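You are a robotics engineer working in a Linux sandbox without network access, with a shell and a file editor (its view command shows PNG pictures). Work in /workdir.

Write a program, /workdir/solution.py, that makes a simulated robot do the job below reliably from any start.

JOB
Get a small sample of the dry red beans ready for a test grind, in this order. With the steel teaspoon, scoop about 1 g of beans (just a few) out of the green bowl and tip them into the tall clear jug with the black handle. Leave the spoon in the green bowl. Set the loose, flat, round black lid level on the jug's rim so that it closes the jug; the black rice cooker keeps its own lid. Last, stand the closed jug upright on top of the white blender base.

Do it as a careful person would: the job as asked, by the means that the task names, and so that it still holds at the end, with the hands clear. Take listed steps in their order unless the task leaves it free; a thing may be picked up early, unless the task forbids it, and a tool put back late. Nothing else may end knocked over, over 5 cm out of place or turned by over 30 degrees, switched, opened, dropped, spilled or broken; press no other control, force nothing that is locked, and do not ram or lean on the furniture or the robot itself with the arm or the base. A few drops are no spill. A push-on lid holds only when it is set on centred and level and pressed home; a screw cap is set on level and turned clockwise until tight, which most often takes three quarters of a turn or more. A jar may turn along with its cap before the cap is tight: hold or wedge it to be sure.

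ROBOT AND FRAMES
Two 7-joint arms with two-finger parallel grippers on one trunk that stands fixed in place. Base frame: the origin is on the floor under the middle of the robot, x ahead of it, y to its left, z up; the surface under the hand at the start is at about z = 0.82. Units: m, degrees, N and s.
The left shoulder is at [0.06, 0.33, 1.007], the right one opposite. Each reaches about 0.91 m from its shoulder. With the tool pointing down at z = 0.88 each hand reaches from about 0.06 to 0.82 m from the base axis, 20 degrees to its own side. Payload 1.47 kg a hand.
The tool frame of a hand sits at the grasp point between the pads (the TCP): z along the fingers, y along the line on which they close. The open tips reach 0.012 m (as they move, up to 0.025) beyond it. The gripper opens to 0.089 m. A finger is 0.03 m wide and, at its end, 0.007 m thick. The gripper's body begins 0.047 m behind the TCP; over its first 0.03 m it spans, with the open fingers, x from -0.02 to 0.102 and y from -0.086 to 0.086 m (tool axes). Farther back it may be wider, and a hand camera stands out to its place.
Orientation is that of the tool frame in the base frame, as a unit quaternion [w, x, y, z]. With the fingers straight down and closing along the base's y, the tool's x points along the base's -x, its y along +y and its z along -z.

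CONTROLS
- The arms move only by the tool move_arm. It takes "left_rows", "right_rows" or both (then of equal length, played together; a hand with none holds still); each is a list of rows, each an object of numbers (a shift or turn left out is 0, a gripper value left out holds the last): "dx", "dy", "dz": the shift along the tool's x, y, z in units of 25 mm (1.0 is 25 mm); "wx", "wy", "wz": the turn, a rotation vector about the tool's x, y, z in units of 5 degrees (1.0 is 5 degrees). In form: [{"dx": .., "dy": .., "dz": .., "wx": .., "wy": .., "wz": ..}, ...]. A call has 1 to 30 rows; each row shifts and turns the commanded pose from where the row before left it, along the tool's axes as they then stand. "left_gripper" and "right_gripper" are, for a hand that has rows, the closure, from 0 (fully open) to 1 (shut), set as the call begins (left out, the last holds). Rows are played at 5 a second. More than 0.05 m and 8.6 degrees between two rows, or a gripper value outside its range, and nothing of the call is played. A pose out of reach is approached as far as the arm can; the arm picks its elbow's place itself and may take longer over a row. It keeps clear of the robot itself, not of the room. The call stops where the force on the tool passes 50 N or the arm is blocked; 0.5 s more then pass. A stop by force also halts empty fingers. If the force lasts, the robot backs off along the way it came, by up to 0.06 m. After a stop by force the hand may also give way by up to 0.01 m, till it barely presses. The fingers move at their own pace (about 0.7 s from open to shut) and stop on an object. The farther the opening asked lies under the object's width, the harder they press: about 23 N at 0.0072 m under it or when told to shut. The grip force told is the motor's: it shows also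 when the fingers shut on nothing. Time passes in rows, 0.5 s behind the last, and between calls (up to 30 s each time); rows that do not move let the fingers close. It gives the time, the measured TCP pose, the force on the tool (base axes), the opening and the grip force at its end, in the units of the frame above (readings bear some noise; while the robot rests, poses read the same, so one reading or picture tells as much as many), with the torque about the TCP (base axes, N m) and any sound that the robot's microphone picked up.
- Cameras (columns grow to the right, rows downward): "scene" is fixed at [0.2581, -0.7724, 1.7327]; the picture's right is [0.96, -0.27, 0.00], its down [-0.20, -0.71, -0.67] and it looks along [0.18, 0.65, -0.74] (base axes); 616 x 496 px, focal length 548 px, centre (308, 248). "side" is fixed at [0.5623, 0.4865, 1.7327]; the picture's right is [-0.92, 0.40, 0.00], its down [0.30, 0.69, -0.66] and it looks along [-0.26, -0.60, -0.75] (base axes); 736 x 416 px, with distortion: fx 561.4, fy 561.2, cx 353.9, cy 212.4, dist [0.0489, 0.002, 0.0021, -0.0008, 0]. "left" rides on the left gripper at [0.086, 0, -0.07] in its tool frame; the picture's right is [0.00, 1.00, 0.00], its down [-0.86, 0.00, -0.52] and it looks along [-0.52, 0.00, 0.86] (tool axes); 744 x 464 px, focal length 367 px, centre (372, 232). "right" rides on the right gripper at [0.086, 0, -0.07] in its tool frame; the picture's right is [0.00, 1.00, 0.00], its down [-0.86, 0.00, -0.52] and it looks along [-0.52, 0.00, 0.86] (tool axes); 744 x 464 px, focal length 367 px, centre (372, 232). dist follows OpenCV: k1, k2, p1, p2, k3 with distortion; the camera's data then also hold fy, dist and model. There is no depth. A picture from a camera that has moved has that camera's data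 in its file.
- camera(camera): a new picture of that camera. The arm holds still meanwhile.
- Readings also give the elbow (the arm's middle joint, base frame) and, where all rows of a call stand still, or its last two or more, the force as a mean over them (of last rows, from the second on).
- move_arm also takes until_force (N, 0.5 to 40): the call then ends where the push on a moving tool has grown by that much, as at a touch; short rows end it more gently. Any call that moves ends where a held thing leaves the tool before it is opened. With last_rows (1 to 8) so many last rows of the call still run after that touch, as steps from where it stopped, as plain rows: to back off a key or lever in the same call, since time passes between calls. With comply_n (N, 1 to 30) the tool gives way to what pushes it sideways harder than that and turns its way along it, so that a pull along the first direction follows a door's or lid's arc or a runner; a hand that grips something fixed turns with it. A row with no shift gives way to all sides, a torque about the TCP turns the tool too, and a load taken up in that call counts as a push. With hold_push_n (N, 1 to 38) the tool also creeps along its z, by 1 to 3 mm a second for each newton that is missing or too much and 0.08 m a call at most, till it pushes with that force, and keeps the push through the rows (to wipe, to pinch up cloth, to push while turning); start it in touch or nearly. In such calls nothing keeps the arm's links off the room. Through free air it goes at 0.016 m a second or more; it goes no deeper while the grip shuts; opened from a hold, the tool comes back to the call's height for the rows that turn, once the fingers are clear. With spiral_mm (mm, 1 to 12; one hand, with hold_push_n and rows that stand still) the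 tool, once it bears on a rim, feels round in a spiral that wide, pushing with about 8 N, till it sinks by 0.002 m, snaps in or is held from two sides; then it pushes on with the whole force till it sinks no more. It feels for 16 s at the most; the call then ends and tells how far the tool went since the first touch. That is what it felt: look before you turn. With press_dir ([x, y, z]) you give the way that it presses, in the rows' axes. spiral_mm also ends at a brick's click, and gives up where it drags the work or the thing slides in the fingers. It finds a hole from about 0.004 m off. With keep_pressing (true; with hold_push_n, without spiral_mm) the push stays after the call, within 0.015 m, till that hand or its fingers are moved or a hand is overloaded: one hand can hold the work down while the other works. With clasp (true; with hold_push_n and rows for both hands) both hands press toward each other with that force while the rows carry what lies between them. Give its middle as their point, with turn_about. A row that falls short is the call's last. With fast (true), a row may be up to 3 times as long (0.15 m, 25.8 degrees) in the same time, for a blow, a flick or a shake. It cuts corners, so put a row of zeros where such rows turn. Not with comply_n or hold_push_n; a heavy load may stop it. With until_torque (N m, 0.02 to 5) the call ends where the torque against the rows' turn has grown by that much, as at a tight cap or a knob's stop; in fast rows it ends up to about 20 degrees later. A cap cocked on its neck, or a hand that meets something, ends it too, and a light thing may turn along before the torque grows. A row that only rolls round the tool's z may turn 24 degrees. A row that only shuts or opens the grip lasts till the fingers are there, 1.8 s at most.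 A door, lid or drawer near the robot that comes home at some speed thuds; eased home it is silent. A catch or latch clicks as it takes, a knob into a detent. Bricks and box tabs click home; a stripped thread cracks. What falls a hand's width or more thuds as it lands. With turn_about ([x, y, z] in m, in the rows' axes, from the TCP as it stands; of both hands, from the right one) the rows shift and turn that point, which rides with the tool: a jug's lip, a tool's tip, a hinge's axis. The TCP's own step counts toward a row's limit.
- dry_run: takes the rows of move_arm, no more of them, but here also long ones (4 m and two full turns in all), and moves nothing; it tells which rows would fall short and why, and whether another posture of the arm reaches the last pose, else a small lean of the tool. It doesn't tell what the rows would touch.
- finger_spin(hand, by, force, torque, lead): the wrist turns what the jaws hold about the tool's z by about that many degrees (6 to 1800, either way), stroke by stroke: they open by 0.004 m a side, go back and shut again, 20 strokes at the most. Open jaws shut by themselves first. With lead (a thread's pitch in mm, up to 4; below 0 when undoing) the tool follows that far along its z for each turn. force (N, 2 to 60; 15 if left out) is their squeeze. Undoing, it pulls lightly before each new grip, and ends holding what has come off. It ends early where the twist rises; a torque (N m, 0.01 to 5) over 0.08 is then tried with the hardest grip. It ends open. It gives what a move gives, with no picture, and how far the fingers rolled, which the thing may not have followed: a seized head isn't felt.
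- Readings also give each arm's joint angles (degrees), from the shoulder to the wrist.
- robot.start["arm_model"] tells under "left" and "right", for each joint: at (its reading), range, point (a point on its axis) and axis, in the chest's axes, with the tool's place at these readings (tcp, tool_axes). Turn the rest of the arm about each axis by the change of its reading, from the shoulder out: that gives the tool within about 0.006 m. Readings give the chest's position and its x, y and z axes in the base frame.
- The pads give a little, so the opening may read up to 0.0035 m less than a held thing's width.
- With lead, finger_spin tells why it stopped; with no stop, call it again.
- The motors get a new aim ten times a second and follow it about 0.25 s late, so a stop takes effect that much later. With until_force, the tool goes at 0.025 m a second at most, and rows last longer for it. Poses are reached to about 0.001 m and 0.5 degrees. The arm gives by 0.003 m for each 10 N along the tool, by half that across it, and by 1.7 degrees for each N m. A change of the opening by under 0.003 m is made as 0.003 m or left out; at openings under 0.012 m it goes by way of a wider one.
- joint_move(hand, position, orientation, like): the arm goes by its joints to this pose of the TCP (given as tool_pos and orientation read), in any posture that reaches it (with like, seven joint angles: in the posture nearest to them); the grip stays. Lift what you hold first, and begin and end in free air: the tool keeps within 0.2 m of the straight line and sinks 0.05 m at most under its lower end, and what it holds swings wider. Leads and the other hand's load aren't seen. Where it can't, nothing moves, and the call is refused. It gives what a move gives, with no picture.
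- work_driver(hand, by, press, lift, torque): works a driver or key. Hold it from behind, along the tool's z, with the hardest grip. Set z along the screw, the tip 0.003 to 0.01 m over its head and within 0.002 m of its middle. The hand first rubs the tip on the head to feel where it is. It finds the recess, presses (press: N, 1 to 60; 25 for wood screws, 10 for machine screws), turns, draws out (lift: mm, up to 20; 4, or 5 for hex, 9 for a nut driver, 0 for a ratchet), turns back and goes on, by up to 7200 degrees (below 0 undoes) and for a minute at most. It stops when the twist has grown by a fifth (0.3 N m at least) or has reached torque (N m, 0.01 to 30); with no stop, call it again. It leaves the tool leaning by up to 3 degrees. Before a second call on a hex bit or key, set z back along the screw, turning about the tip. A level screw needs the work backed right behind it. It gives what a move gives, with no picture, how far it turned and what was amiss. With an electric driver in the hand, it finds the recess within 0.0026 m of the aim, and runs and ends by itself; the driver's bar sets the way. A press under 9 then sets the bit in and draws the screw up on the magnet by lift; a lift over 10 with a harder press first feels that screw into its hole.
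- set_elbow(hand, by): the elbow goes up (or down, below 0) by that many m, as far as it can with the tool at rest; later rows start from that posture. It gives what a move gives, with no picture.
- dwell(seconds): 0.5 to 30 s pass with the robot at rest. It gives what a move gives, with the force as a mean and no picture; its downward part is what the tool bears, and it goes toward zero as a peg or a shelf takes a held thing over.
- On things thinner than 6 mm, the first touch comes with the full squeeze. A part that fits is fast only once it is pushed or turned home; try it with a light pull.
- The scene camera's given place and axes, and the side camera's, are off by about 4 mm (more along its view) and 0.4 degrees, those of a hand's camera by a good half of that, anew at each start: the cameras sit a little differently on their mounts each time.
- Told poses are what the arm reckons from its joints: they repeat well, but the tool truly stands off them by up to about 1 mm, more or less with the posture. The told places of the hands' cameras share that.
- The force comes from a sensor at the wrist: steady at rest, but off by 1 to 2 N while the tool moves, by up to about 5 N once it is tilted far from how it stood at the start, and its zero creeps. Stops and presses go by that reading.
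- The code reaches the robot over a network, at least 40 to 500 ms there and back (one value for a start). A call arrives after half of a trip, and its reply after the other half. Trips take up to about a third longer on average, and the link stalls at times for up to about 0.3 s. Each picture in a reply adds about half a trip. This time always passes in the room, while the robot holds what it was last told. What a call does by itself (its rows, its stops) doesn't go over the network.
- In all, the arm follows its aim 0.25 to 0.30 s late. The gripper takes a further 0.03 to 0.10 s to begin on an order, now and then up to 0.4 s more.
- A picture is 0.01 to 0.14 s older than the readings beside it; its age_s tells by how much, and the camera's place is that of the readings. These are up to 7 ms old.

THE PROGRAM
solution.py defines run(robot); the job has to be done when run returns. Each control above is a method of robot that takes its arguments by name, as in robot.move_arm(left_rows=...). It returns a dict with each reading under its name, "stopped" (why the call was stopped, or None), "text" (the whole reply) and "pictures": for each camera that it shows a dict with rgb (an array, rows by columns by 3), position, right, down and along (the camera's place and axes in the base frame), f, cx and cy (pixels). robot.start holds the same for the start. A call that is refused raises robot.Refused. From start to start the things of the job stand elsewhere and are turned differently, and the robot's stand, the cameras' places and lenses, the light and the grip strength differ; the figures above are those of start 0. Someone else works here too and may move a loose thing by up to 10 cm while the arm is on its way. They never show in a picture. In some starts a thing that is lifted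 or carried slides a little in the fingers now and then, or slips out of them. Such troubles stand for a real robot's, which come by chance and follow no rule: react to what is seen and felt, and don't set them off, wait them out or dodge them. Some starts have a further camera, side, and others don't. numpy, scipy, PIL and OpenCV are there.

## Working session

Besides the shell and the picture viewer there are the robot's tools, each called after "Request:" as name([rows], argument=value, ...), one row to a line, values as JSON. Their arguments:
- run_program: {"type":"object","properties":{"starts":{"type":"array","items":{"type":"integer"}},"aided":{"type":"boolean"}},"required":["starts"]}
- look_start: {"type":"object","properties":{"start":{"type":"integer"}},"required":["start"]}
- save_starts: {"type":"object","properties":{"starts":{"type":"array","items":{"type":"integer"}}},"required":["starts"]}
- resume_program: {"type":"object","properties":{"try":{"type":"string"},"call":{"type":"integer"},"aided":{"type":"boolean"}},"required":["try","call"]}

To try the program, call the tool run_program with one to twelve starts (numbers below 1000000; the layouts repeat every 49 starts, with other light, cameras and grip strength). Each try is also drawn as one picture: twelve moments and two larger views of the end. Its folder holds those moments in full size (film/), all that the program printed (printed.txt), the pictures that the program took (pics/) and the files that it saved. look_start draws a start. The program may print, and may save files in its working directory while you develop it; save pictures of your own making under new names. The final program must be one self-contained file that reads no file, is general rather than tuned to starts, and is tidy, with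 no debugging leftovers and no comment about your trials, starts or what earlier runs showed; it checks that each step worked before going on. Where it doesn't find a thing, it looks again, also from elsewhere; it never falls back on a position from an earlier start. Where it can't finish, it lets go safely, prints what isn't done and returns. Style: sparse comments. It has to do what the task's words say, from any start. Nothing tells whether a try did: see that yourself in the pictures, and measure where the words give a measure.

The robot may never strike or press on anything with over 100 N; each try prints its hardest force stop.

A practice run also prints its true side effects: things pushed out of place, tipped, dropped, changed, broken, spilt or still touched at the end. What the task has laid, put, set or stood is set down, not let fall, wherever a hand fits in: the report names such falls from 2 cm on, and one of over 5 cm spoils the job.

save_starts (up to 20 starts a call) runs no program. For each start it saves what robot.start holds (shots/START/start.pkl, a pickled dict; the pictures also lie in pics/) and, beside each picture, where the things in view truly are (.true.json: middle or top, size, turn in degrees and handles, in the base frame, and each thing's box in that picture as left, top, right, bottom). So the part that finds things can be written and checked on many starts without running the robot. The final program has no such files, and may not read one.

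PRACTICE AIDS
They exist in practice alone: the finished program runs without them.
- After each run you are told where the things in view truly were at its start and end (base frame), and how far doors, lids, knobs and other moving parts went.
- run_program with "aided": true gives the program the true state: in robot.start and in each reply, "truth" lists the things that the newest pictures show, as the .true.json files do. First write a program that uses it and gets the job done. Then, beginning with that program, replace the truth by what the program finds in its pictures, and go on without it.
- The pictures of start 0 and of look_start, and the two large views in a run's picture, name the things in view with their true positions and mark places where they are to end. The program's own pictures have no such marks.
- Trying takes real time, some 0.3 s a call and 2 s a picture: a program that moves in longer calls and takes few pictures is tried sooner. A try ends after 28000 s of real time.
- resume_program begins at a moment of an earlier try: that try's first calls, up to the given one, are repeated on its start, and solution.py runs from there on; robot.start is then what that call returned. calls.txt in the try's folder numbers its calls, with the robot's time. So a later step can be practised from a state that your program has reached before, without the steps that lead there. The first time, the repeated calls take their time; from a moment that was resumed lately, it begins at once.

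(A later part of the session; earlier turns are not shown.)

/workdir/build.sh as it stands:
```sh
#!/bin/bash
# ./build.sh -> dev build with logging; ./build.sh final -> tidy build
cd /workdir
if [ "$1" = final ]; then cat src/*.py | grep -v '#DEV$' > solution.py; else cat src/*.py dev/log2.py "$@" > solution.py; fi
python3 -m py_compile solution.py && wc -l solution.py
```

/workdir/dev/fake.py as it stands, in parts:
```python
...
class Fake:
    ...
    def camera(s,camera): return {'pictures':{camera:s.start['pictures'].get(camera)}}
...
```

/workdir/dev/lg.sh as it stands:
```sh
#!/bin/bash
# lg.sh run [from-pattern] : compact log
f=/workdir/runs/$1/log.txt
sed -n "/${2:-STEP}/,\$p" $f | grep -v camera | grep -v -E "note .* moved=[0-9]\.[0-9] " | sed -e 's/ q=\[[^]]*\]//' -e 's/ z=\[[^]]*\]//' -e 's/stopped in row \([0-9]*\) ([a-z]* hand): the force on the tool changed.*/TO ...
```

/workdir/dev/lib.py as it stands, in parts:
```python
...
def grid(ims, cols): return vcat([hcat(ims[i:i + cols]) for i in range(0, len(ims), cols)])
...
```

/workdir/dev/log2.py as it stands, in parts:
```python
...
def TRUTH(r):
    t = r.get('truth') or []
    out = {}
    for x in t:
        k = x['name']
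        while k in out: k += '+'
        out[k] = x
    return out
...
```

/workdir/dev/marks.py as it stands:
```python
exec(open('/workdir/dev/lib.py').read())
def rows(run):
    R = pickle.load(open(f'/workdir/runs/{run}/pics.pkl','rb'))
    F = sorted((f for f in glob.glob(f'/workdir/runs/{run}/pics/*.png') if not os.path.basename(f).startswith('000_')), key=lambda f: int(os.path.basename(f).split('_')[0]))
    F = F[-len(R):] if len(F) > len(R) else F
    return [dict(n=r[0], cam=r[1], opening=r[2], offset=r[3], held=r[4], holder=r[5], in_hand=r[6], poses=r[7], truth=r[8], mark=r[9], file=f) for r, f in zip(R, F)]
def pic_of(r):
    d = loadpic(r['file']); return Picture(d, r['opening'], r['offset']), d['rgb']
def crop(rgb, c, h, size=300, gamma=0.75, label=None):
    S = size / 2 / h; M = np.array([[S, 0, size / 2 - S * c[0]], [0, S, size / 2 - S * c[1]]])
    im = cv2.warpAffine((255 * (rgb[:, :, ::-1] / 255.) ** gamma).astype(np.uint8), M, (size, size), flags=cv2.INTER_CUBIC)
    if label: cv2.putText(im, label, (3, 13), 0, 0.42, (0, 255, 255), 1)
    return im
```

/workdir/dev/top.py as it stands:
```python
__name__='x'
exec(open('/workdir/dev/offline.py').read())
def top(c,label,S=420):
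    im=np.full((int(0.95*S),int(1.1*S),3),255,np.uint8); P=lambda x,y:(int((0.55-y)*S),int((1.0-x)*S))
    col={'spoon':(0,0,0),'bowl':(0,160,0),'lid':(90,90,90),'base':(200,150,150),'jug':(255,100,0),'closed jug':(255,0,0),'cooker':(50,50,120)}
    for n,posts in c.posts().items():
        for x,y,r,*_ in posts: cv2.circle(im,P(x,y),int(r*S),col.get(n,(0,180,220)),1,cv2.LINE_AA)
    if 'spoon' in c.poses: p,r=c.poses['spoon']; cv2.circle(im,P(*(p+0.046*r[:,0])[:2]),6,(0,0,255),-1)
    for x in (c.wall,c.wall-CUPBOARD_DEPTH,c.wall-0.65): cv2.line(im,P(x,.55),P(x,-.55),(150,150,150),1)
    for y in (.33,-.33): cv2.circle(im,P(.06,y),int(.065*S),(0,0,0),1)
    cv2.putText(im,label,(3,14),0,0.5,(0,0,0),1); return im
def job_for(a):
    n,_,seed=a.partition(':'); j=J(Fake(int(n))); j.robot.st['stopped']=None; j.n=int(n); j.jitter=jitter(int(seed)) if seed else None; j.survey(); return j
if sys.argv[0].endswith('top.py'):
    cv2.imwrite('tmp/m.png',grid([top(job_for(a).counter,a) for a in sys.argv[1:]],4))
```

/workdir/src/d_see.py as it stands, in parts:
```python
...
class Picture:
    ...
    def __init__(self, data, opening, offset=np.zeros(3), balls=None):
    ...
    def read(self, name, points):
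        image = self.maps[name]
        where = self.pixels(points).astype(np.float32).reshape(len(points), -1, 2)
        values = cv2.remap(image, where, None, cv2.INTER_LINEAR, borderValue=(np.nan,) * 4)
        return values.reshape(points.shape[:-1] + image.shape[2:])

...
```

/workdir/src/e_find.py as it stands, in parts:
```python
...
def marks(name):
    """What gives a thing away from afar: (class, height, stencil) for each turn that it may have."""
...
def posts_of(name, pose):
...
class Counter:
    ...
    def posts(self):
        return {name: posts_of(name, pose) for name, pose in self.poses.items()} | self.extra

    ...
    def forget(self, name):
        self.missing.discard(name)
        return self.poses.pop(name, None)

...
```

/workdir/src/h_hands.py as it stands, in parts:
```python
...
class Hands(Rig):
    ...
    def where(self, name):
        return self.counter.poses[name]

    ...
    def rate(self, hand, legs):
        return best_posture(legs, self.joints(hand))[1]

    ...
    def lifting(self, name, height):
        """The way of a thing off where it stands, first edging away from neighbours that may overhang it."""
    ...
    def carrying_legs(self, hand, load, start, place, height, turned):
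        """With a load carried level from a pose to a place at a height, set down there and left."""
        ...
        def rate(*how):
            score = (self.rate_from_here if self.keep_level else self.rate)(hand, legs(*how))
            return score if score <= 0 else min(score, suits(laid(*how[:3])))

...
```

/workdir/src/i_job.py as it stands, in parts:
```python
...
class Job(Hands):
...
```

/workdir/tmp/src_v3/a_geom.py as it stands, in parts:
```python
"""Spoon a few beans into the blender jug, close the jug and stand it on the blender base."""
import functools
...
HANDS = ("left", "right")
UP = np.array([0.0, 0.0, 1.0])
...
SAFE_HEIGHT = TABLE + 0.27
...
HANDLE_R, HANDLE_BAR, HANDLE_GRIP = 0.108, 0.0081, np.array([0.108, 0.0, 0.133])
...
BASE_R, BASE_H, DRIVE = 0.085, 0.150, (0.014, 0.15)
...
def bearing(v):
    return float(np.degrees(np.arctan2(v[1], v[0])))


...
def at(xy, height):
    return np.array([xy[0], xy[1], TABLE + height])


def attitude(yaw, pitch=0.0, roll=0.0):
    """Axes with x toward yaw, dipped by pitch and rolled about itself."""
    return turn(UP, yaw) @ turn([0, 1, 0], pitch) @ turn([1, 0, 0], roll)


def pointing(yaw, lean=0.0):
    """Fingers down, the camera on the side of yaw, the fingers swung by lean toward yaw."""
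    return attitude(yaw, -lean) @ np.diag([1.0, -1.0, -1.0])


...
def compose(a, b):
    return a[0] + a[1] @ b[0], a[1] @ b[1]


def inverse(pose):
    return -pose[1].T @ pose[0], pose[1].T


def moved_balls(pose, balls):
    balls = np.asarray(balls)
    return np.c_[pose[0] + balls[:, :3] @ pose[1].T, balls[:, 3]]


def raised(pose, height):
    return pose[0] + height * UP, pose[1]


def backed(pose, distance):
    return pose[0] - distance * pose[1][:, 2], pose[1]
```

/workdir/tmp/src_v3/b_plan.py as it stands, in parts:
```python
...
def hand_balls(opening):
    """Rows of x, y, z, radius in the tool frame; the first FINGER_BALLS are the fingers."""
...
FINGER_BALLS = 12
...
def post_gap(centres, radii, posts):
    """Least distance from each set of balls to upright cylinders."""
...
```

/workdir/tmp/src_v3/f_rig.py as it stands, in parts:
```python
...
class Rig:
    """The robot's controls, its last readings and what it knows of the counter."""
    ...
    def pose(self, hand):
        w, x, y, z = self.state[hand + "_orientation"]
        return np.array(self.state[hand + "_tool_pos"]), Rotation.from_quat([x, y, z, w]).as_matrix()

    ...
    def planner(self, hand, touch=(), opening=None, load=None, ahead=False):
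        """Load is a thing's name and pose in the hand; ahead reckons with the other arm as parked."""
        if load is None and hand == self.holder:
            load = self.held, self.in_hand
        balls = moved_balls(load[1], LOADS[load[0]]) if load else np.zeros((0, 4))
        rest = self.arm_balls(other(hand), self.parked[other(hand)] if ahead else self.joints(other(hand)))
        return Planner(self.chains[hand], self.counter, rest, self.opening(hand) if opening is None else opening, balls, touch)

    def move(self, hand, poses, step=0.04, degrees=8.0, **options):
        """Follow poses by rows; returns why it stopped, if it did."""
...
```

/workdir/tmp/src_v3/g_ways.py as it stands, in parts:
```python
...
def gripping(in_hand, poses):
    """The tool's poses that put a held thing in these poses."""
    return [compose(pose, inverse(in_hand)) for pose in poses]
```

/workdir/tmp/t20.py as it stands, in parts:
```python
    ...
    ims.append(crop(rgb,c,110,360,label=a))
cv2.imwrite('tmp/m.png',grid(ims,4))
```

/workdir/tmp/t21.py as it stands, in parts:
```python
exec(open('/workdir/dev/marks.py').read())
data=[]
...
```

```bash
cd /workdir && cat > tmp/t25.py <<'E'
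exec(open('/workdir/dev/marks.py').read())
run=sys.argv[1]; R={r['n']:r for r in rows(run)}; ims=[]
for n in sys.argv[2:]:
    r=R[int(n)]; im=cv2.resize(cv2.imread(r['file']),None,fx=float(os.environ.get('S',0.66)),fy=float(os.environ.get('S',0.66)),interpolation=cv2.INTER_AREA); im=(255*(im/255.)**0.7).astype(np.uint8); cv2.putText(im,f"{n} {r['cam']}",(3,14),0,0.5,(0,255,255),1); ims.append(im)
    t=r['truth'].get('blender jug',{}); print(n,r['cam'],t.get('centre'),t.get('yaw'),t.get('tilt'))
cv2.imwrite('tmp/m.png',grid(ims,int(os.environ.get('C',3))))
E
python3 tmp/t25.py 020_start7 274 277 279 280 282 283; dev/lg.sh 020_start4 'STEP standing' 210 | sed -n 1,62p | grep -v dwell | cut -c1-190
```

```text
274 left [0.385, -0.003, 0.923] -180.0 0
277 right [0.384, 0.0, 0.96] -179.0 1
279 left [0.384, 0.0, 0.96] -179.0 1
280 right [0.385, 0.0, 0.96] -179.0 1
282 left [0.321, -0.029, 1.052] 120.0 46
283 right [0.321, -0.029, 1.052] 120.0 46
STEP standing the jug on the base 0
best put the jug on the base ('right',-1,20,43,0.19,0) 0.62
[273] 410.6 r n=1 {'right_gripper': 0.6404494382022472} p=[0.4368,0.1278,1.1077] w=0.032/0.1 F=[-0.37,-0.19,0.04] T=[0.03,-0.06,-0.01]  
[274] 414.7 joint r n=0  p=[0.3015,0.0597,1.1101] w=0.032/0.0 F=[-0.8,-0.5,-0.7] T=[0.1,-0.12,-0.06] like_err=4  
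[275] 418.2 joint r n=0  p=[0.3019,0.06,1.1104] w=0.032/0.0 F=[-0.5,-0.4,-0.1] T=[0.04,-0.06,-0.04] like_err=1  
[278] 422.7 r n=9 {uf: 4} p=[0.3022,0.0586,1.0238] w=0.032/0.1 F=[-0.5,-0.5,0.1] T=[0.03,-0.06,-0.04]  
[281] 425.5 r n=5 {uf: 4} p=[0.3141,0.0892,0.9933] w=0.032/0.0 F=[-0.6,-0.4,-0.2] T=[0.05,-0.08,-0.05]  
[284] 428.6 r n=6 {uf: 4} p=[0.3322,0.1262,0.9553] w=0.032/0.1 F=[-0.4,-0.2,-0.6] T=[0.07,-0.07,-0.04]  
[286] 431.0 r n=1 {'right_gripper': 1.0} p=[0.3315,0.1265,0.9557] w=0.0179/26.7 F=[-1.89,0.17,0.08] T=[0.01,-0.2,0.03]  
[288] 434.1 r n=11  p=[0.3315,0.124,0.992] w=0.0187/24.8 F=[0.0,-1.1,-9.9] T=[0.07,0.71,0.02]  
held closed jug f=0.59 s=0.48 shift=[7.1,-3.8,-6.8] turn=[3.8,-3.0,6.4] at=[0.4308,0.1293,0.8467] ypr=[-174.6,-4.8,3.8] true=[0.41,0.124,0.947] -178.0 tilt=13
[291] 435.6 l n=3  p=[0.2859,0.4757,1.2792] w=0.0239/0.0 F=[0.7,2.0,1.1] T=[-0.13,0.13,-0.17]  
best carry the jug to the base (0.19,0) 0.7
[294] 438.9 r n=11  p=[0.3228,0.1158,1.1488] w=0.0179/27.0 F=[-0.6,-0.2,-8.4] T=[0.04,0.72,-0.03]  
[297] 446.3 r n=28  p=[0.6074,-0.1783,1.1501] w=0.0179/27.0 F=[-0.4,-0.4,-8.4] T=[0.04,0.72,-0.04]  
held closed jug f=0.74 s=0.53 shift=[14.8,8.0,-16.3] turn=[3.7,-5.9,0.5] at=[0.7028,-0.171,0.9946] ypr=[-174.1,-6.0,3.5] true=[0.689,-0.177,1.104] -177.0 tilt=10
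[300] 447.6 r n=2 {uf: 4} p=[0.605,-0.18,1.1451] w=0.0179/26.8 F=[-0.5,-0.5,-8.5] T=[0.01,0.77,-0.04]  
held closed jug f=0.68 s=0.54 shift=[1.6,5.3,-1.2] turn=[0.8,-0.5,-1.2] at=[0.714,-0.168,0.9993] ypr=[-175.7,-0.6,1.0] true=[0.691,-0.177,1.107] -178.0 tilt=6
[303] 449.1 r n=2 {uf: 4} p=[0.6064,-0.1802,1.1293] w=0.0179/27.1 F=[-0.9,-0.4,-8.3] T=[-0.01,0.7,-0.11]  
[305] 453.0 r n=20 {uf: 2} p=[0.6069,-0.18,1.113] w=0.0179/26.9 F=[-0.3,-0.6,-7.1] T=[0.04,0.66,-0.03]  TOUCH 11
[307] 454.9 r n=1  p=[0.6067,-0.1805,1.1127] w=0.0179/26.9 F=[-1.2,-0.3,-5.7] T=[0.16,0.61,0.02]  
[309] 456.8 r n=1  p=[0.606,-0.1803,1.1121] w=0.0179/26.8 F=[-1.7,-0.8,-2.9] T=[0.16,0.43,-0.02]  
[311] 458.7 r n=1  p=[0.6055,-0.181,1.1115] w=0.0179/26.6 F=[-1.5,-0.2,-1.5] T=[0.26,0.27,0.01]  
[313] 460.6 r n=1  p=[0.6047,-0.1808,1.1108] w=0.0177/26.8 F=[-2.1,-0.5,0.1] T=[0.25,0.19,-0.01]  
[315] 462.6 r n=1  p=[0.6042,-0.1809,1.1104] w=0.0177/26.6 F=[-1.5,-0.2,1.3] T=[0.28,0.08,-0.01]  
[317] 464.5 r n=1  p=[0.6038,-0.1813,1.11] w=0.0177/26.6 F=[-2.1,-0.4,3.3] T=[0.27,0.03,0.0]  
[319] 466.4 r n=1  p=[0.6033,-0.1812,1.1101] w=0.0177/26.6 F=[-1.7,-0.5,3.3] T=[0.32,0.0,0.03]  
[321] 468.3 r n=1  p=[0.603,-0.1813,1.1098] w=0.0177/26.5 F=[-2.5,-0.4,4.7] T=[0.33,-0.07,0.0]  
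[323] 472.1 r n=1 {'right_gripper': 0.595505617977528} p=[0.6021,-0.182,1.1083] w=0.0359/0.0 F=[-0.26,-0.37,-1.13] T=[0.01,-0.04,-0.04]  
push -0.0
[325] 476.1 r n=8  p=[0.5763,-0.2439,1.145] w=0.0359/0.0 F=[-0.4,-0.5,-0.4] T=[0.07,-0.05,-0.03]  
note closed jug [0.7194,-0.1934] 170 f=0.81 s=0.60 doubt=3.1 moved=32.3 err=[-1.3,-4.5],-1.4
TROUBLE the jug stands off the middle of the base
STEP standing the jug on the base 1
best put the jug on the base ('right',-1,28,43,0.19,0) 0.6
[328] 478.1 r n=1 {'right_gripper': 0.6404494382022472} p=[0.5764,-0.2438,1.1449] w=0.032/0.0 F=[-0.59,-0.3,-0.23] T=[0.04,-0.07,-0.06]  
[329] 479.4 r n=3  p=[0.5662,-0.2344,1.1943] w=0.032/0.0 F=[-0.3,-0.2,-0.3] T=[0.03,-0.06,-0.01]  
[332] 481.2 r n=3 {uf: 4} p=[0.5682,-0.2331,1.1735] w=0.032/0.2 F=[-0.8,-0.3,0.0] T=[0.02,-0.08,-0.05]  
[335] 483.9 r n=5 {uf: 4} p=[0.5883,-0.2088,1.1434] w=0.032/0.1 F=[-0.6,-0.3,-0.3] T=[0.04,-0.1,-0.05]  
[338] 487.0 r n=6 {uf: 4} p=[0.6121,-0.1757,1.1055] w=0.032/0.3 F=[-0.5,-0.5,-0.1] T=[0.05,-0.07,-0.02]  
[340] 489.4 r n=1 {'right_gripper': 1.0} p=[0.6119,-0.1758,1.1057] w=0.0179/26.4 F=[-0.98,-0.29,-0.02] T=[0.03,-0.11,-0.02]  
[342] 493.0 r n=11  p=[0.6122,-0.1772,1.1456] w=0.0179/27.0 F=[-0.4,-0.4,-8.6] T=[0.18,0.72,-0.01]  
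held closed jug f=0.67 s=0.56 shift=[7.0,3.1,-6.9] turn=[0.3,-3.0,-1.0] at=[0.7133,-0.1939,1.0026] ypr=[169.7,-3.2,0.5] true=[0.695,-0.189,1.11] 169.0 tilt=2
best carry the jug to the base (0.19,0) 0.7
[347] 494.9 r n=2  p=[0.6044,-0.1776,1.1481] w=0.0179/27.1 F=[-0.4,-0.6,-8.6] T=[0.22,0.72,-0.01]  
[350] 496.6 r n=3  p=[0.6064,-0.1459,1.1473] w=0.0179/26.6 F=[-0.3,-1.0,-8.3] T=[0.26,0.74,0.01]  
held closed jug f=0.74 s=0.59 shift=[4.3,19.4,-3.0] turn=[2.9,-1.5,-6.6] at=[0.709,-0.1796,1.0072] ypr=[163.1,-1.1,2.5] true=[0.689,-0.166,1.115] 164.0 tilt=2
[353] 498.0 r n=2 {uf: 4} p=[0.6067,-0.1462,1.1378] w=0.0179/27.3 F=[-0.5,-0.2,-8.4] T=[0.17,0.74,-0.03]  
held closed jug f=0.74 s=0.58 shift=[2.3,13.6,-1.0] turn=[1.9,-0.6,-4.3] at=[0.7112,-0.1753,0.9986] ypr=[165.5,-0.6,2.4] true=[0.69,-0.161,1.107] 168.0 tilt=2
```

View /workdir/tmp/m.png

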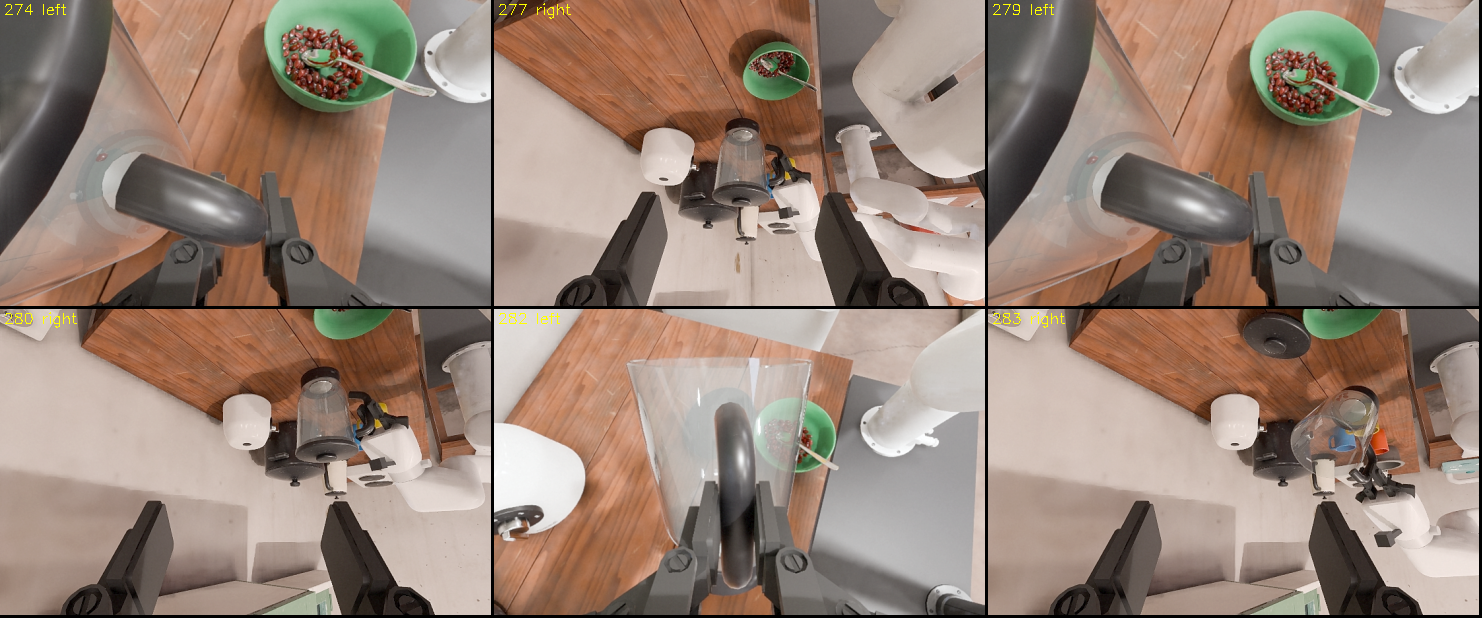

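```bash
cd /workdir && ls dev; cat dev/e9.py | head -40; grep -h "held closed jug\|held jug\|best put the jug" runs/017_*/log.txt runs/020_*/log.txt | sed -e 's/shift=.*ypr=/ /' -e 's/true=\[[^]]*\]//' -e 's/z=.*//' -e 's/held closed jug//' -e 's/ s=[0-9.]*//' -e 's/   best put the jug on the base/\n/' | tr -d '\n' | sed 's/(/\n(/g' | sed 's/  */ /g' | cut -c1-260; sed -n 255,262p runs/020_start7/calls.txt | cut -c1-160
```

```text
base.py
beans.py
common.py
e1.py
e2.py
e3.py
e4.py
e5.py
e6.py
e7.py
e8.py
e9.py
ev.sh
fake.py
kin.py
lg.sh
lib.py
log.py
log2.py
marks.py
mont.py
offline.py
pic0.py
simple.py
top.py
tr.py
util.py

def run(robot):
    job = Job(robot); job.survey()
    for attempt in range(4):
        try:
            if attempt: job.recover()
            hand, *how = job.plan_pinch(job.where('spoon'), 0.0)
            way = lambda: spoon_descent(job.where("spoon"), *how)
            job.park(other(hand)); job.withdraw(hand); job.grip(hand, JAWS["spoon"])
            job.travel(hand, job.pinch_legs(hand, job.where("spoon"), *how))
            job.close_in(hand, "spoon", way, ("table", "spoon"))
            job.centre_over_spoon(hand, way)
            break
        except Trouble as t: SAY('TROUBLE', t)
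    out = []
    for dy, along, lift in [(0, .002, 0), (0, .002, 0), (.6, .002, 0), (-.6, .002, 0), (1.2, .002, 0), (-1.2, .002, 0), (0, -.006, 0), (.8, -.006, 0), (-.8, -.006, 0), (0, .002, .0015), (.8, .002, .0015), (-.8, .002, .0015)]:
        way = lambda: spoon_descent(job.where("spoon"), *how, along)
        job.go(hand, way()[-1])
        job.centre_over_spoon(hand, way)
        p, r = job.pose(hand)
        job.go(hand, (p + 0.001 * dy * r[:, 1], r))
        job.touch(hand, -0.012 * UP, 3)
        if lift: job.go(hand, raised(job.pose(hand), lift))
        F = job.feel(hand)
        pic = job.picture(hand)
        pre = compose(inverse(pic.tool), job.counter.refit("spoon", job.where("spoon"), pic, (0.003, 0.001, 0.0005))[0])
        y = lambda ih, x: 1000 * (ih[0] + ih[1] @ x)[1]
        MARK(job, 'pinch')
        job.see_held([job.take_hold(hand, 'spoon')])
        t1 = _T['teaspoon']['tilt']; y1 = y(job.in_hand, SPOON_HOLLOW)
        job.go(hand, raised(job.pose(hand), 0.006), step=0.004)
        job.call('dwell', seconds=4)
        MARK(job, 'pinch2')
        job.see_held([job.picture(hand)])
        out.append(f"dy={dy} al={along} l={lift} Fz={F[2]:.0f} pre={y(pre, np.array([-0.013,0,0.007])):.1f},{y(pre, SPOON_HOLLOW):.1f} tilt={t1:.0f},{_T['teaspoon']['tilt']:.0f} y={y1:.1f},{y(job.in_hand, SPOON_HOLLOW):.1f} w={job.opening(hand)}")
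        SAY('PINCH', out[-1])
        job.go(hand, raised(job.pose(hand), -0.005), step=0.004)
        pose = job.let_go()
        job.counter.expect('spoon', at(pose[0], 0), bearing(pose[1][:, 0]), 0.02)
        job.go(hand, raised(job.pose(hand), 0.005))
 
('right', -1, 20, 43, 0.19, 0) 0.62 f=0.72 [173.8, -1.9, 5.4] 170.0 tilt=5 f=0.75 [167.5, -2.0, 0.6] 164.0 tilt=2 f=0.83 [171.1, -0.3, 1.2] 170.0 tilt=1 
('left', 1, 20, 43, 0.19, 0) 0.62 f=0.51 [180.0, -2.4, -0.8] -179.0 tilt=2 f=0.71 [-176.6, -1.9, -3.7] -176.0 tilt=3 f=0.70 [-178.5, -0.5, -1.3] -179.0 tilt=1 
('left', 1, 20, 43, 0.19, 0) 0.62 f=0.61 [-176.6, -2.3, -2.2] -178.0 tilt=2 f=0.77 [-170.9, -1.0, -2.6] -172.0 tilt=1 f=0.75 [-175.0, -0.2, -0.6] -176.0 tilt=1 
('left', 1, 20, 43, 0.19, 0) 0.62 f=0.69 [-177.8, -3.0, -3.0] -179.0 tilt=2 f=0.75 [-173.0, -0.4, -0.7] -172.0 tilt=1 f=0.71 [-176.2, -0.2, -1.5] -176.0 tilt=1 
('left', 1, 20, 43, 0.19, 0) 0.62 f=0.26 [175.5, 1.6, 0.2] -178.0 tilt=13 f=0.65 [172.6, -6.1, -6.7] 176.0 tilt=13 f=0.71 [179.9, -0.6, -1.7] -178.0 tilt=5 
('left', 1, 20, 43, 0.19, 0) 0.62 f=0.73 [-173.0, -1.7, -1.2] -175.0 tilt=1 f=0.74 [-172.5, 0.1, -0.3] -174.0 tilt=1 f=0.72 [-173.5, -0.0, 0.1] -175.0 tilt=1 
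('left', 1, 20, 43, 0.19, 0) 0.62 f=0.44 [-178.8, 1.2, 0.5] -170.0 tilt=5 f=0.53 [-175.8, -1.9, -0.2] -171.0 tilt=5 f=0.73 [-175.1, -0.2, -3.3] -175.0 tilt=4 
('left', 1, 20, 43, 0.19, 0) 0.62 f=0.52 [-177.1, -1.5, -2.9] -177.0 tilt=2 f=0.63 [-173.5, -0.8, -0.1] -172.0 tilt=1 f=0.61 [-176.3, -0.5, -0.4] -175.0 tilt=1 
('left', 1, 20, 43, 0.19, 0) 0.62 f=0.53 [-171.3, -2.1, -3.3] -169.0 tilt=6 f=0.58 [-167.6, -0.9, -1.4] -167.0 tilt=3 f=0.58 [-169.2, -0.1, -0.2] -169.0 tilt=3 
('right', -1, 20, 43, 0.19, 0) 0.62 f=0.59 [-174.6, -4.8, 3.8] -178.0 tilt=13 f=0.74 [-174.1, -6.0, 3.5] -177.0 tilt=10 f=0.68 [-175.7, -0.6, 1.0] -178.0 tilt=6 
('right', -1, 28, 43, 0.19, 0) 0.6 f=0.67 [169.7, -3.2, 0.5] 169.0 tilt=2 f=0.74 [163.1, -1.1, 2.5] 164.0 tilt=2 f=0.74 [165.5, -0.6, 2.4] 168.0 tilt=2 
('left', 1, 20, 43, 0.19, 0) 0.62 f=0.58 [-179.6, -1.8, -2.7] -179.0 tilt=2 f=0.73 [-172.9, -1.9, -2.0] -172.0 tilt=2 f=0.74 [-178.0, -0.5, -1.1] -178.0 tilt=1 held jug f=0.49 [-179.4, -4.5, 0.5] 179.0 tilt=1 best put the jug down 
(np.float64
(0.4075000000000007), np.float64
(-5.551115123125783e-17), 0, 0.04) 0.64 held jug f=0.65 [-179.5, 1.8, -0.4] 179.0 tilt=3 held jug f=0.68 [-179.9, -0.2, -0.2] 179.0 tilt=2 
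('left', 1, 20, 43, 0.19, 0) 0.62 f=0.68 [-178.2, -2.0, -2.0] -179.0 tilt=1 f=0.13 [178.3, 9.1, -3.1] 108.0 tilt=50 f=0.12 [-178.6, 8.6, -1.3] 103.0 tilt=52 f=0.10 [-178.3, 9.9, -1.6] 103.0 tilt=51 f=0.09 [-178.8, 0.9, -0.9] 102.0 tilt=52 f=0.05 [-144.4, 6.5, 
('left', 1, 20, 43, 0.19, 0) 0.62 f=0.53 [-179.2, -0.7, -0.6] -180.0 tilt=1 f=0.75 [-177.9, -1.1, -2.5] -177.0 tilt=2 f=0.70 [-178.2, -1.4, -1.6] -176.0 tilt=3 
('left', 1, 20, 43, 0.19, 0) 0.62 f=0.60 [-178.9, -1.5, -3.1] -179.0 tilt=1 f=0.66 [-173.5, -1.2, -1.8] -171.0 tilt=2 f=0.65 [-178.1, -0.0, -0.2] -176.0 tilt=0 
255 383.6 s camera
256 385.7 s move_arm
257 387.4 s move_arm
258 387.5 s camera
259 388.0 s camera
260 393.4 s joint_move
261 394.5 s move_arm
262 398.9 s joint_move
```

```bash
cd /workdir && cat > dev/e10.py <<'E'

def run(robot):
    job = Job.__new__(Job); Rig.__init__(job, robot)
    out = []
    for k in range(32):
        p, r = job.pose('left')
        job.move('left', [(p + 0.005 * UP, r)])
        s = job.state
        out.append(f"{s['time']:.1f} z={s['left_tool_pos'][2]:.3f} w={s['left_gripper_width']} Fz={s['left_contact_force'][2]} T={s['left_ft_torque'][:2]} {'THUD' if 'thud' in s['text'] else ''}")
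        if 'thud' in s['text']: break
    print('\n'.join(out[::4] + out[-4:]))
E
./build.sh dev/e10.py; python3 -c "import mujoco" 2>&1 | tail -1; sed -n 279,282p runs/020_start7/calls.txt
```

```text
1912 solution.py
279 418.1 s camera
280 418.4 s camera
281 421.5 s move_arm
282 421.7 s camera
```

Request:
resume_program(try="020_start7", call=280, aided=true)

```text
start 7: the program ran to its end; ended at 448 s after 32 calls; force stops 0; side effects: blender jug tipped; blender jug is still touched; picture: runs/021_start7/film.png
truly, at the start (base frame, m): teaspoon middle [0.381, 0.25, 0.827], turned 179.0 degrees; plastic bowl middle [0.272, -0.188, 0.85], turned -126.0 degrees; blender jug middle [0.445, 0.12, 0.923], turned 180.0 degrees; blender lid middle [0.506, -0.221, 0.839], turned 39.0 degrees; blender middle [0.684, 0.038, 0.895], turned -132.0 degrees; rice cooker lid middle [0.663, 0.34, 1.035], turned -90.0 degrees; plastic mug middle [0.348, 0.336, 0.868], turned 20.0 degrees; blender speed dial middle [0.615, 0.099, 0.905], turned to 0.0 degrees (shut 0.0, open 120.0); blender drive middle [0.684, 0.038, 0.966], turned to -0.0 degrees (shut 0.0, open 180.0)
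truly, at the end (base frame, m): teaspoon middle [0.246, -0.171, 0.865], turned -30.0 degrees; plastic bowl middle [0.272, -0.188, 0.85], turned -126.0 degrees; blender jug middle [0.341, -0.029, 1.071], turned 134.0 degrees; blender lid middle [0.377, -0.113, 1.137], turned 3.0 degrees; blender middle [0.684, 0.038, 0.895], turned -132.0 degrees; duster middle [0.55, -0.701, 1.459], its own corners [[0.534, -0.578, 1.355], [0.533, -0.812, 1.371], [0.571, -0.815, 1.355], [0.569, -0.583, 1.372]], 13% lying open; blender speed dial middle [0.615, 0.099, 0.905], turned to 0.0 degrees (shut 0.0, open 120.0); blender drive middle [0.684, 0.038, 0.966], turned to -0.0 degrees (shut 0.0, open 180.0); plastic mug middle [0.348, 0.336, 0.868], turned 20.0 degrees
truly, parts that move: blender speed dial turns from 0 (shut) to 120 (open) degrees: 0 at the start, 0 to 0 on the way, 0 at the end; blender drive turns from 0 (shut) to 180 (open) degrees: -0 at the start, -0 to -0 on the way, -0 at the end; rice cooker heat dial turns from 210 (shut) to 0 (open) degrees: 210 at the start, 210 to 210 on the way, 210 at the end
419.4 z=1.000 w=0.0179 Fz=-6.2 T=[0.34, 0.86] 
423.4 z=1.021 w=0.0175 Fz=-6.2 T=[0.57, 0.62] 
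427.3 z=1.041 w=0.0175 Fz=-5.6 T=[0.66, 0.49] 
431.0 z=1.060 w=0.0175 Fz=-5.8 T=[0.62, 0.46] 
434.5 z=1.081 w=0.0175 Fz=-6.2 T=[0.55, 0.45] 
438.1 z=1.101 w=0.0175 Fz=-5.6 T=[0.66, 0.46] 
441.6 z=1.121 w=0.0175 Fz=-5.7 T=[0.61, 0.45] 
445.1 z=1.141 w=0.0175 Fz=-6.0 T=[0.62, 0.45] 
445.1 z=1.141 w=0.0175 Fz=-6.0 T=[0.62, 0.45] 
446.0 z=1.146 w=0.0175 Fz=-5.9 T=[0.64, 0.42] 
446.9 z=1.151 w=0.0175 Fz=-6.0 T=[0.59, 0.46] 
447.8 z=1.156 w=0.0175 Fz=-6.3 T=[0.57, 0.43]
```

```bash
cd /workdir && cat > dev/e10.py <<'E'

def run(robot):
    job = Job.__new__(Job); Rig.__init__(job, robot)
    out = []; last = None
    p, r = job.pose('left')
    job.move('left', [(p + 0.02 * UP, r)])
    for k in range(24):
        s = robot.camera(camera='right'); t = TRUTH(s)['blender jug']
        now = (t['centre'], t['yaw'], t['tilt'])
        if now != last: out.append(f"{s['time']:.2f} w={s['left_gripper_width']} g={s['left_grasp_force']} F={s['left_contact_force']} T={s['left_ft_torque']} {now}")
        last = now
    print('\n'.join(out[:16]), s['time'])
E
./build.sh dev/e10.py
```

```text
1913 solution.py
```

Request:
resume_program(try="020_start7", call=280, aided=true)

```text
start 7: the program crashed; ended at 420 s after 2 calls; force stops 0; side effects: blender jug is still touched; picture: runs/022_start7/film.png
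truly, at the start (base frame, m): teaspoon middle [0.381, 0.25, 0.827], turned 179.0 degrees; plastic bowl middle [0.272, -0.188, 0.85], turned -126.0 degrees; blender jug middle [0.445, 0.12, 0.923], turned 180.0 degrees; blender lid middle [0.506, -0.221, 0.839], turned 39.0 degrees; blender middle [0.684, 0.038, 0.895], turned -132.0 degrees; rice cooker lid middle [0.663, 0.34, 1.035], turned -90.0 degrees; plastic mug middle [0.348, 0.336, 0.868], turned 20.0 degrees; blender speed dial middle [0.615, 0.099, 0.905], turned to 0.0 degrees (shut 0.0, open 120.0); blender drive middle [0.684, 0.038, 0.966], turned to -0.0 degrees (shut 0.0, open 180.0)
truly, at the end (base frame, m): teaspoon middle [0.246, -0.171, 0.865], turned -30.0 degrees; plastic bowl middle [0.272, -0.188, 0.85], turned -126.0 degrees; blender jug middle [0.359, -0.018, 0.941], turned 151.0 degrees; blender lid middle [0.4, -0.092, 1.016], turned 17.0 degrees; blender middle [0.684, 0.038, 0.895], turned -132.0 degrees; blender speed dial middle [0.615, 0.099, 0.905], turned to 0.0 degrees (shut 0.0, open 120.0); plastic mug middle [0.348, 0.336, 0.868], turned 20.0 degrees; duster middle [0.55, -0.701, 1.459], its own corners [[0.534, -0.578, 1.355], [0.533, -0.812, 1.371], [0.571, -0.815, 1.355], [0.569, -0.583, 1.372]], 13% lying open; blender drive middle [0.684, 0.038, 0.966], turned to -0.0 degrees (shut 0.0, open 180.0); rice cooker heat dial middle [0.533, 0.34, 0.872], turned to 210.0 degrees (shut 210.0, open 0.0)
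truly, parts that move: blender speed dial turns from 0 (shut) to 120 (open) degrees: 0 at the start, 0 to 0 on the way, 0 at the end; blender drive turns from 0 (shut) to 180 (open) degrees: -0 at the start, -0 to -0 on the way, -0 at the end; rice cooker heat dial turns from 210 (shut) to 0 (open) degrees: 210 at the start, 210 to 210 on the way, 210 at the end
Traceback (most recent call last):
  File "solution.py", line 1911, in run
    if now != last: out.append(f"{s['time']:.2f} w={s['left_gripper_width']} g={s['left_grasp_force']} F={s['left_contact_force']} T={s['left_ft_torque']} {now}")
                                  ~^^^^^^^^
KeyError: 'time'
```

```bash
cd /workdir && cat > tmp/t26.py <<'E'
__name__='x'
exec(open('/workdir/dev/offline.py').read())
exec(open('/workdir/dev/top.py').read().split('def top')[1].split('return im\n')[1].split("if sys.argv")[0])
def descent(jug, side, swing, dip, h=0.148, depth=0.004):
    p, r = jug
    tool = pointing(bearing(r[:, 0]) + side * (90 + swing), 90 - dip)
    grip = p + r @ [HANDLE_R,0,h] - depth * tool[:, 2], tool
    far = backed(grip, 0.07)
    return [raised(far, max(SAFE_HEIGHT + 0.02 - far[0][2], 0.02)), far, backed(grip, 0.045), grip]
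if sys.argv[1]=='gap':
    jug=at((0,0),0),attitude(0); posts=posts_of('closed jug',jug)
    for dip in (0,10,20,30,43):
        row=[]
        for swing in (0,5,10,15,20):
            g=descent(jug,1,swing,dip,0.148 if dip<40 else 0.133)[-1]; b=moved_balls(g,hand_balls(0.03)[FINGER_BALLS:])
            row.append(round(1000*float(post_gap(b[:,:3],b[:,3],posts[:2]+posts[5:]))))
        print(dip,row)
else:
  for a in sys.argv[1:]:
    j=job_for(a); c=j.counter; c.forget('lid'); c.forget('spoon'); c.poses['closed jug']=c.forget('jug'); name='closed jug'
    lift, seat = j.lifting(name, 0.04), at(j.where("base")[0], BASE_H)
    def legs(hand, side, swing, dip, *carry):
        down = descent(lift[0], side, swing, dip)
        load = name, compose(inverse(down[-1]), lift[0])
        jug, first = c.poses.pop(name), j.planner(hand, (), 0.03, ahead=True)
        up = [(first, gripping(load[1], lift))] + (j.carrying_legs(hand, load, lift[-1], seat, *carry) if carry else [])
        c.poses[name] = jug
        return [(j.planner(hand, (name,), 0.03, ahead=True), down)] + up
    res=[]
    for swing,dip in ((6,0),(7,10),(9,20),(13,30)):
        best=(-1,)
        for hand in HANDS:
            for side in (-1,1):
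                t=j.rate(hand,legs(hand,side,swing,dip))
                if t<=0: continue
                best=max(best,(-0.5,))
                for turned in (0,-35,35,-70,70):
                    s=j.rate(hand,legs(hand,side,swing,dip,0.19,turned)); best=max(best,(round(s,2),hand[0],side,turned))
                    if s>=t-0.01: break
        res.append(','.join(map(str,best)))
    print(a,*res,flush=True)
E
export OMP_NUM_THREADS=1; python3 tmp/t26.py gap; (python3 tmp/t26.py $(seq 0 2 48) > tmp/a.txt & python3 tmp/t26.py $(seq 1 2 48) > tmp/b.txt; wait); sort -n tmp/a.txt tmp/b.txt | paste - - | column -t
```

```text
0 [-3, 4, 8, 13, 18]
10 [-3, 3, 8, 13, 17]
20 [-5, 1, 7, 11, 16]
30 [-8, -2, 4, 9, 14]
43 [-13, -8, -2, 4, 10]bash: column: command not found
```

```bash
cd /workdir; wc -l src/*.py; sort -n tmp/a.txt tmp/b.txt; cat tmp/t26.py
```

```text
  136 src/a_geom.py
  241 src/b_plan.py
  288 src/d_see.py
  185 src/e_find.py
  193 src/f_rig.py
   85 src/g_ways.py
  257 src/h_hands.py
  472 src/i_job.py
 1857 total
0 0.32,r,-1,0 0.35,r,-1,0 0.4,r,-1,0 0.51,r,-1,0
1 0.32,r,-1,0 0.35,r,-1,0 0.4,r,-1,0 0.51,r,-1,0
2 0.32,r,-1,0 0.35,r,-1,0 0.4,r,-1,0 0.51,r,-1,0
3 0.32,r,-1,0 0.35,r,-1,0 0.4,r,-1,0 0.51,r,-1,0
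4 0.32,r,-1,0 0.35,r,-1,0 0.4,r,-1,0 0.51,r,-1,0
5 0.32,r,-1,0 0.35,r,-1,0 0.4,r,-1,0 0.51,r,1,35
6 0.32,r,-1,0 0.35,r,-1,0 0.4,r,-1,0 0.51,r,-1,0
7 0.32,r,-1,0 0.35,r,-1,0 0.4,r,-1,0 0.51,r,-1,0
8 0.32,r,-1,0 0.35,r,-1,0 0.4,r,-1,0 0.51,r,1,35
9 0.32,r,-1,0 0.35,r,-1,0 0.4,r,-1,0 0.51,r,-1,0
10 0.32,r,1,0 0.35,r,1,0 0.4,r,1,0 0.51,r,1,0
11 0.32,r,-1,0 0.35,r,-1,0 0.4,r,-1,0 0.51,r,-1,0
12 0.32,r,-1,0 0.35,r,-1,0 0.4,r,-1,0 0.51,l,1,0
13 0.32,r,-1,0 0.35,r,-1,0 0.4,r,-1,0 0.51,r,-1,0
14 0.32,l,-1,70 0.35,l,-1,70 0.4,r,1,-70 0.51,r,1,-70
15 0.32,r,-1,0 0.35,r,-1,0 0.4,r,-1,0 0.51,r,-1,0
16 0.32,r,-1,0 0.35,r,-1,0 0.4,r,-1,0 0.51,r,-1,0
17 0.32,r,-1,0 0.35,r,-1,0 0.4,r,-1,0 0.51,r,-1,0
18 0.32,r,-1,0 0.35,r,-1,0 0.4,r,-1,0 0.51,r,-1,0
19 0.32,r,-1,0 0.35,r,-1,0 0.4,r,-1,0 0.51,r,-1,0
20 0.32,r,-1,0 0.35,r,-1,0 0.4,r,-1,0 0.51,r,-1,0
21 0.32,r,-1,0 0.35,r,-1,0 0.4,r,-1,0 0.51,r,-1,0
22 0.32,r,-1,0 0.35,r,-1,0 0.4,r,-1,0 0.51,r,-1,0
23 0.32,r,-1,0 0.35,r,-1,0 0.4,r,-1,0 0.51,r,-1,0
24 0.32,r,-1,0 0.35,r,-1,0 0.4,r,-1,0 0.51,r,-1,0
25 0.32,r,-1,0 0.35,r,-1,0 0.4,r,-1,0 0.51,r,1,0
26 0.32,r,-1,0 0.35,r,-1,0 0.4,r,-1,0 0.51,r,-1,0
27 0.03,r,-1,0 -1 -1 0.15,r,-1,0
28 0.32,r,-1,0 0.35,r,-1,0 0.4,r,-1,0 0.51,r,-1,0
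29 -1 0.24,r,1,-70 0.23,r,1,-70 -0.5
30 0.32,r,-1,0 0.35,r,-1,0 0.4,r,-1,0 0.51,r,-1,0
31 0.32,l,1,-35 0.35,r,1,0 0.4,r,1,0 0.51,r,1,0
32 0.32,r,-1,0 0.35,r,-1,0 0.4,r,-1,0 0.51,r,-1,0
33 0.32,r,-1,0 0.35,r,-1,0 0.4,r,-1,0 0.51,r,1,35
34 0.32,r,-1,0 0.35,r,-1,0 0.4,r,-1,0 0.51,r,-1,0
35 0.32,r,-1,0 0.35,r,-1,0 0.4,r,-1,0 0.51,r,-1,0
36 0.32,r,-1,0 0.35,r,-1,0 0.4,r,1,0 0.51,r,1,0
37 0.32,r,-1,0 0.35,r,1,0 0.4,r,1,0 0.51,r,1,0
38 0.32,r,-1,0 0.35,r,-1,0 0.4,r,-1,0 0.51,r,-1,0
39 0.32,r,-1,0 0.35,r,1,0 0.4,r,1,0 0.51,r,1,0
40 0.32,r,-1,0 0.35,r,-1,0 0.4,r,-1,0 0.51,r,-1,0
41 0.32,r,-1,0 0.35,r,-1,0 0.4,r,-1,0 0.51,r,-1,0
42 0.32,r,-1,0 0.35,r,-1,0 0.4,r,-1,0 0.51,r,-1,0
43 0.32,r,-1,0 0.35,r,-1,0 0.4,r,-1,0 0.51,r,-1,0
44 0.32,r,-1,0 0.35,r,-1,0 0.4,r,-1,0 0.51,r,-1,0
45 0.32,r,-1,0 0.35,r,-1,0 0.4,r,-1,0 0.51,r,-1,0
46 0.32,r,-1,0 0.35,r,1,35 0.4,r,1,35 0.51,r,1,35
47 0.32,r,-1,0 0.35,r,-1,0 0.4,r,-1,0 0.51,r,1,0
48 0.32,r,-1,0 0.35,r,-1,0 0.4,r,-1,0 0.51,r,-1,0
__name__='x'
exec(open('/workdir/dev/offline.py').read())
exec(open('/workdir/dev/top.py').read().split('def top')[1].split('return im\n')[1].split("if sys.argv")[0])
def descent(jug, side, swing, dip, h=0.148, depth=0.004):
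    p, r = jug
    tool = pointing(bearing(r[:, 0]) + side * (90 + swing), 90 - dip)
    grip = p + r @ [HANDLE_R,0,h] - depth * tool[:, 2], tool
    far = backed(grip, 0.07)
    return [raised(far, max(SAFE_HEIGHT + 0.02 - far[0][2], 0.02)), far, backed(grip, 0.045), grip]
if sys.argv[1]=='gap':
    jug=at((0,0),0),attitude(0); posts=posts_of('closed jug',jug)
    for dip in (0,10,20,30,43):
        row=[]
        for swing in (0,5,10,15,20):
            g=descent(jug,1,swing,dip,0.148 if dip<40 else 0.133)[-1]; b=moved_balls(g,hand_balls(0.03)[FINGER_BALLS:])
            row.append(round(1000*float(post_gap(b[:,:3],b[:,3],posts[:2]+posts[5:]))))
        print(dip,row)
else:
  for a in sys.argv[1:]:
    j=job_for(a); c=j.counter; c.forget('lid'); c.forget('spoon'); c.poses['closed jug']=c.forget('jug'); name='closed jug'
    lift, seat = j.lifting(name, 0.04), at(j.where("base")[0], BASE_H)
    def legs(hand, side, swing, dip, *carry):
        down = descent(lift[0], side, swing, dip)
        load = name, compose(inverse(down[-1]), lift[0])
        jug, first = c.poses.pop(name), j.planner(hand, (), 0.03, ahead=True)
        up = [(first, gripping(load[1], lift))] + (j.carrying_legs(hand, load, lift[-1], seat, *carry) if carry else [])
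        c.poses[name] = jug
        return [(j.planner(hand, (name,), 0.03, ahead=True), down)] + up
    res=[]
    for swing,dip in ((6,0),(7,10),(9,20),(13,30)):
        best=(-1,)
        for hand in HANDS:
            for side in (-1,1):
                t=j.rate(hand,legs(hand,side,swing,dip))
                if t<=0: continue
                best=max(best,(-0.5,))
                for turned in (0,-35,35,-70,70):
                    s=j.rate(hand,legs(hand,side,swing,dip,0.19,turned)); best=max(best,(round(s,2),hand[0],side,turned))
                    if s>=t-0.01: break
        res.append(','.join(map(str,best)))
    print(a,*res,flush=True)
```

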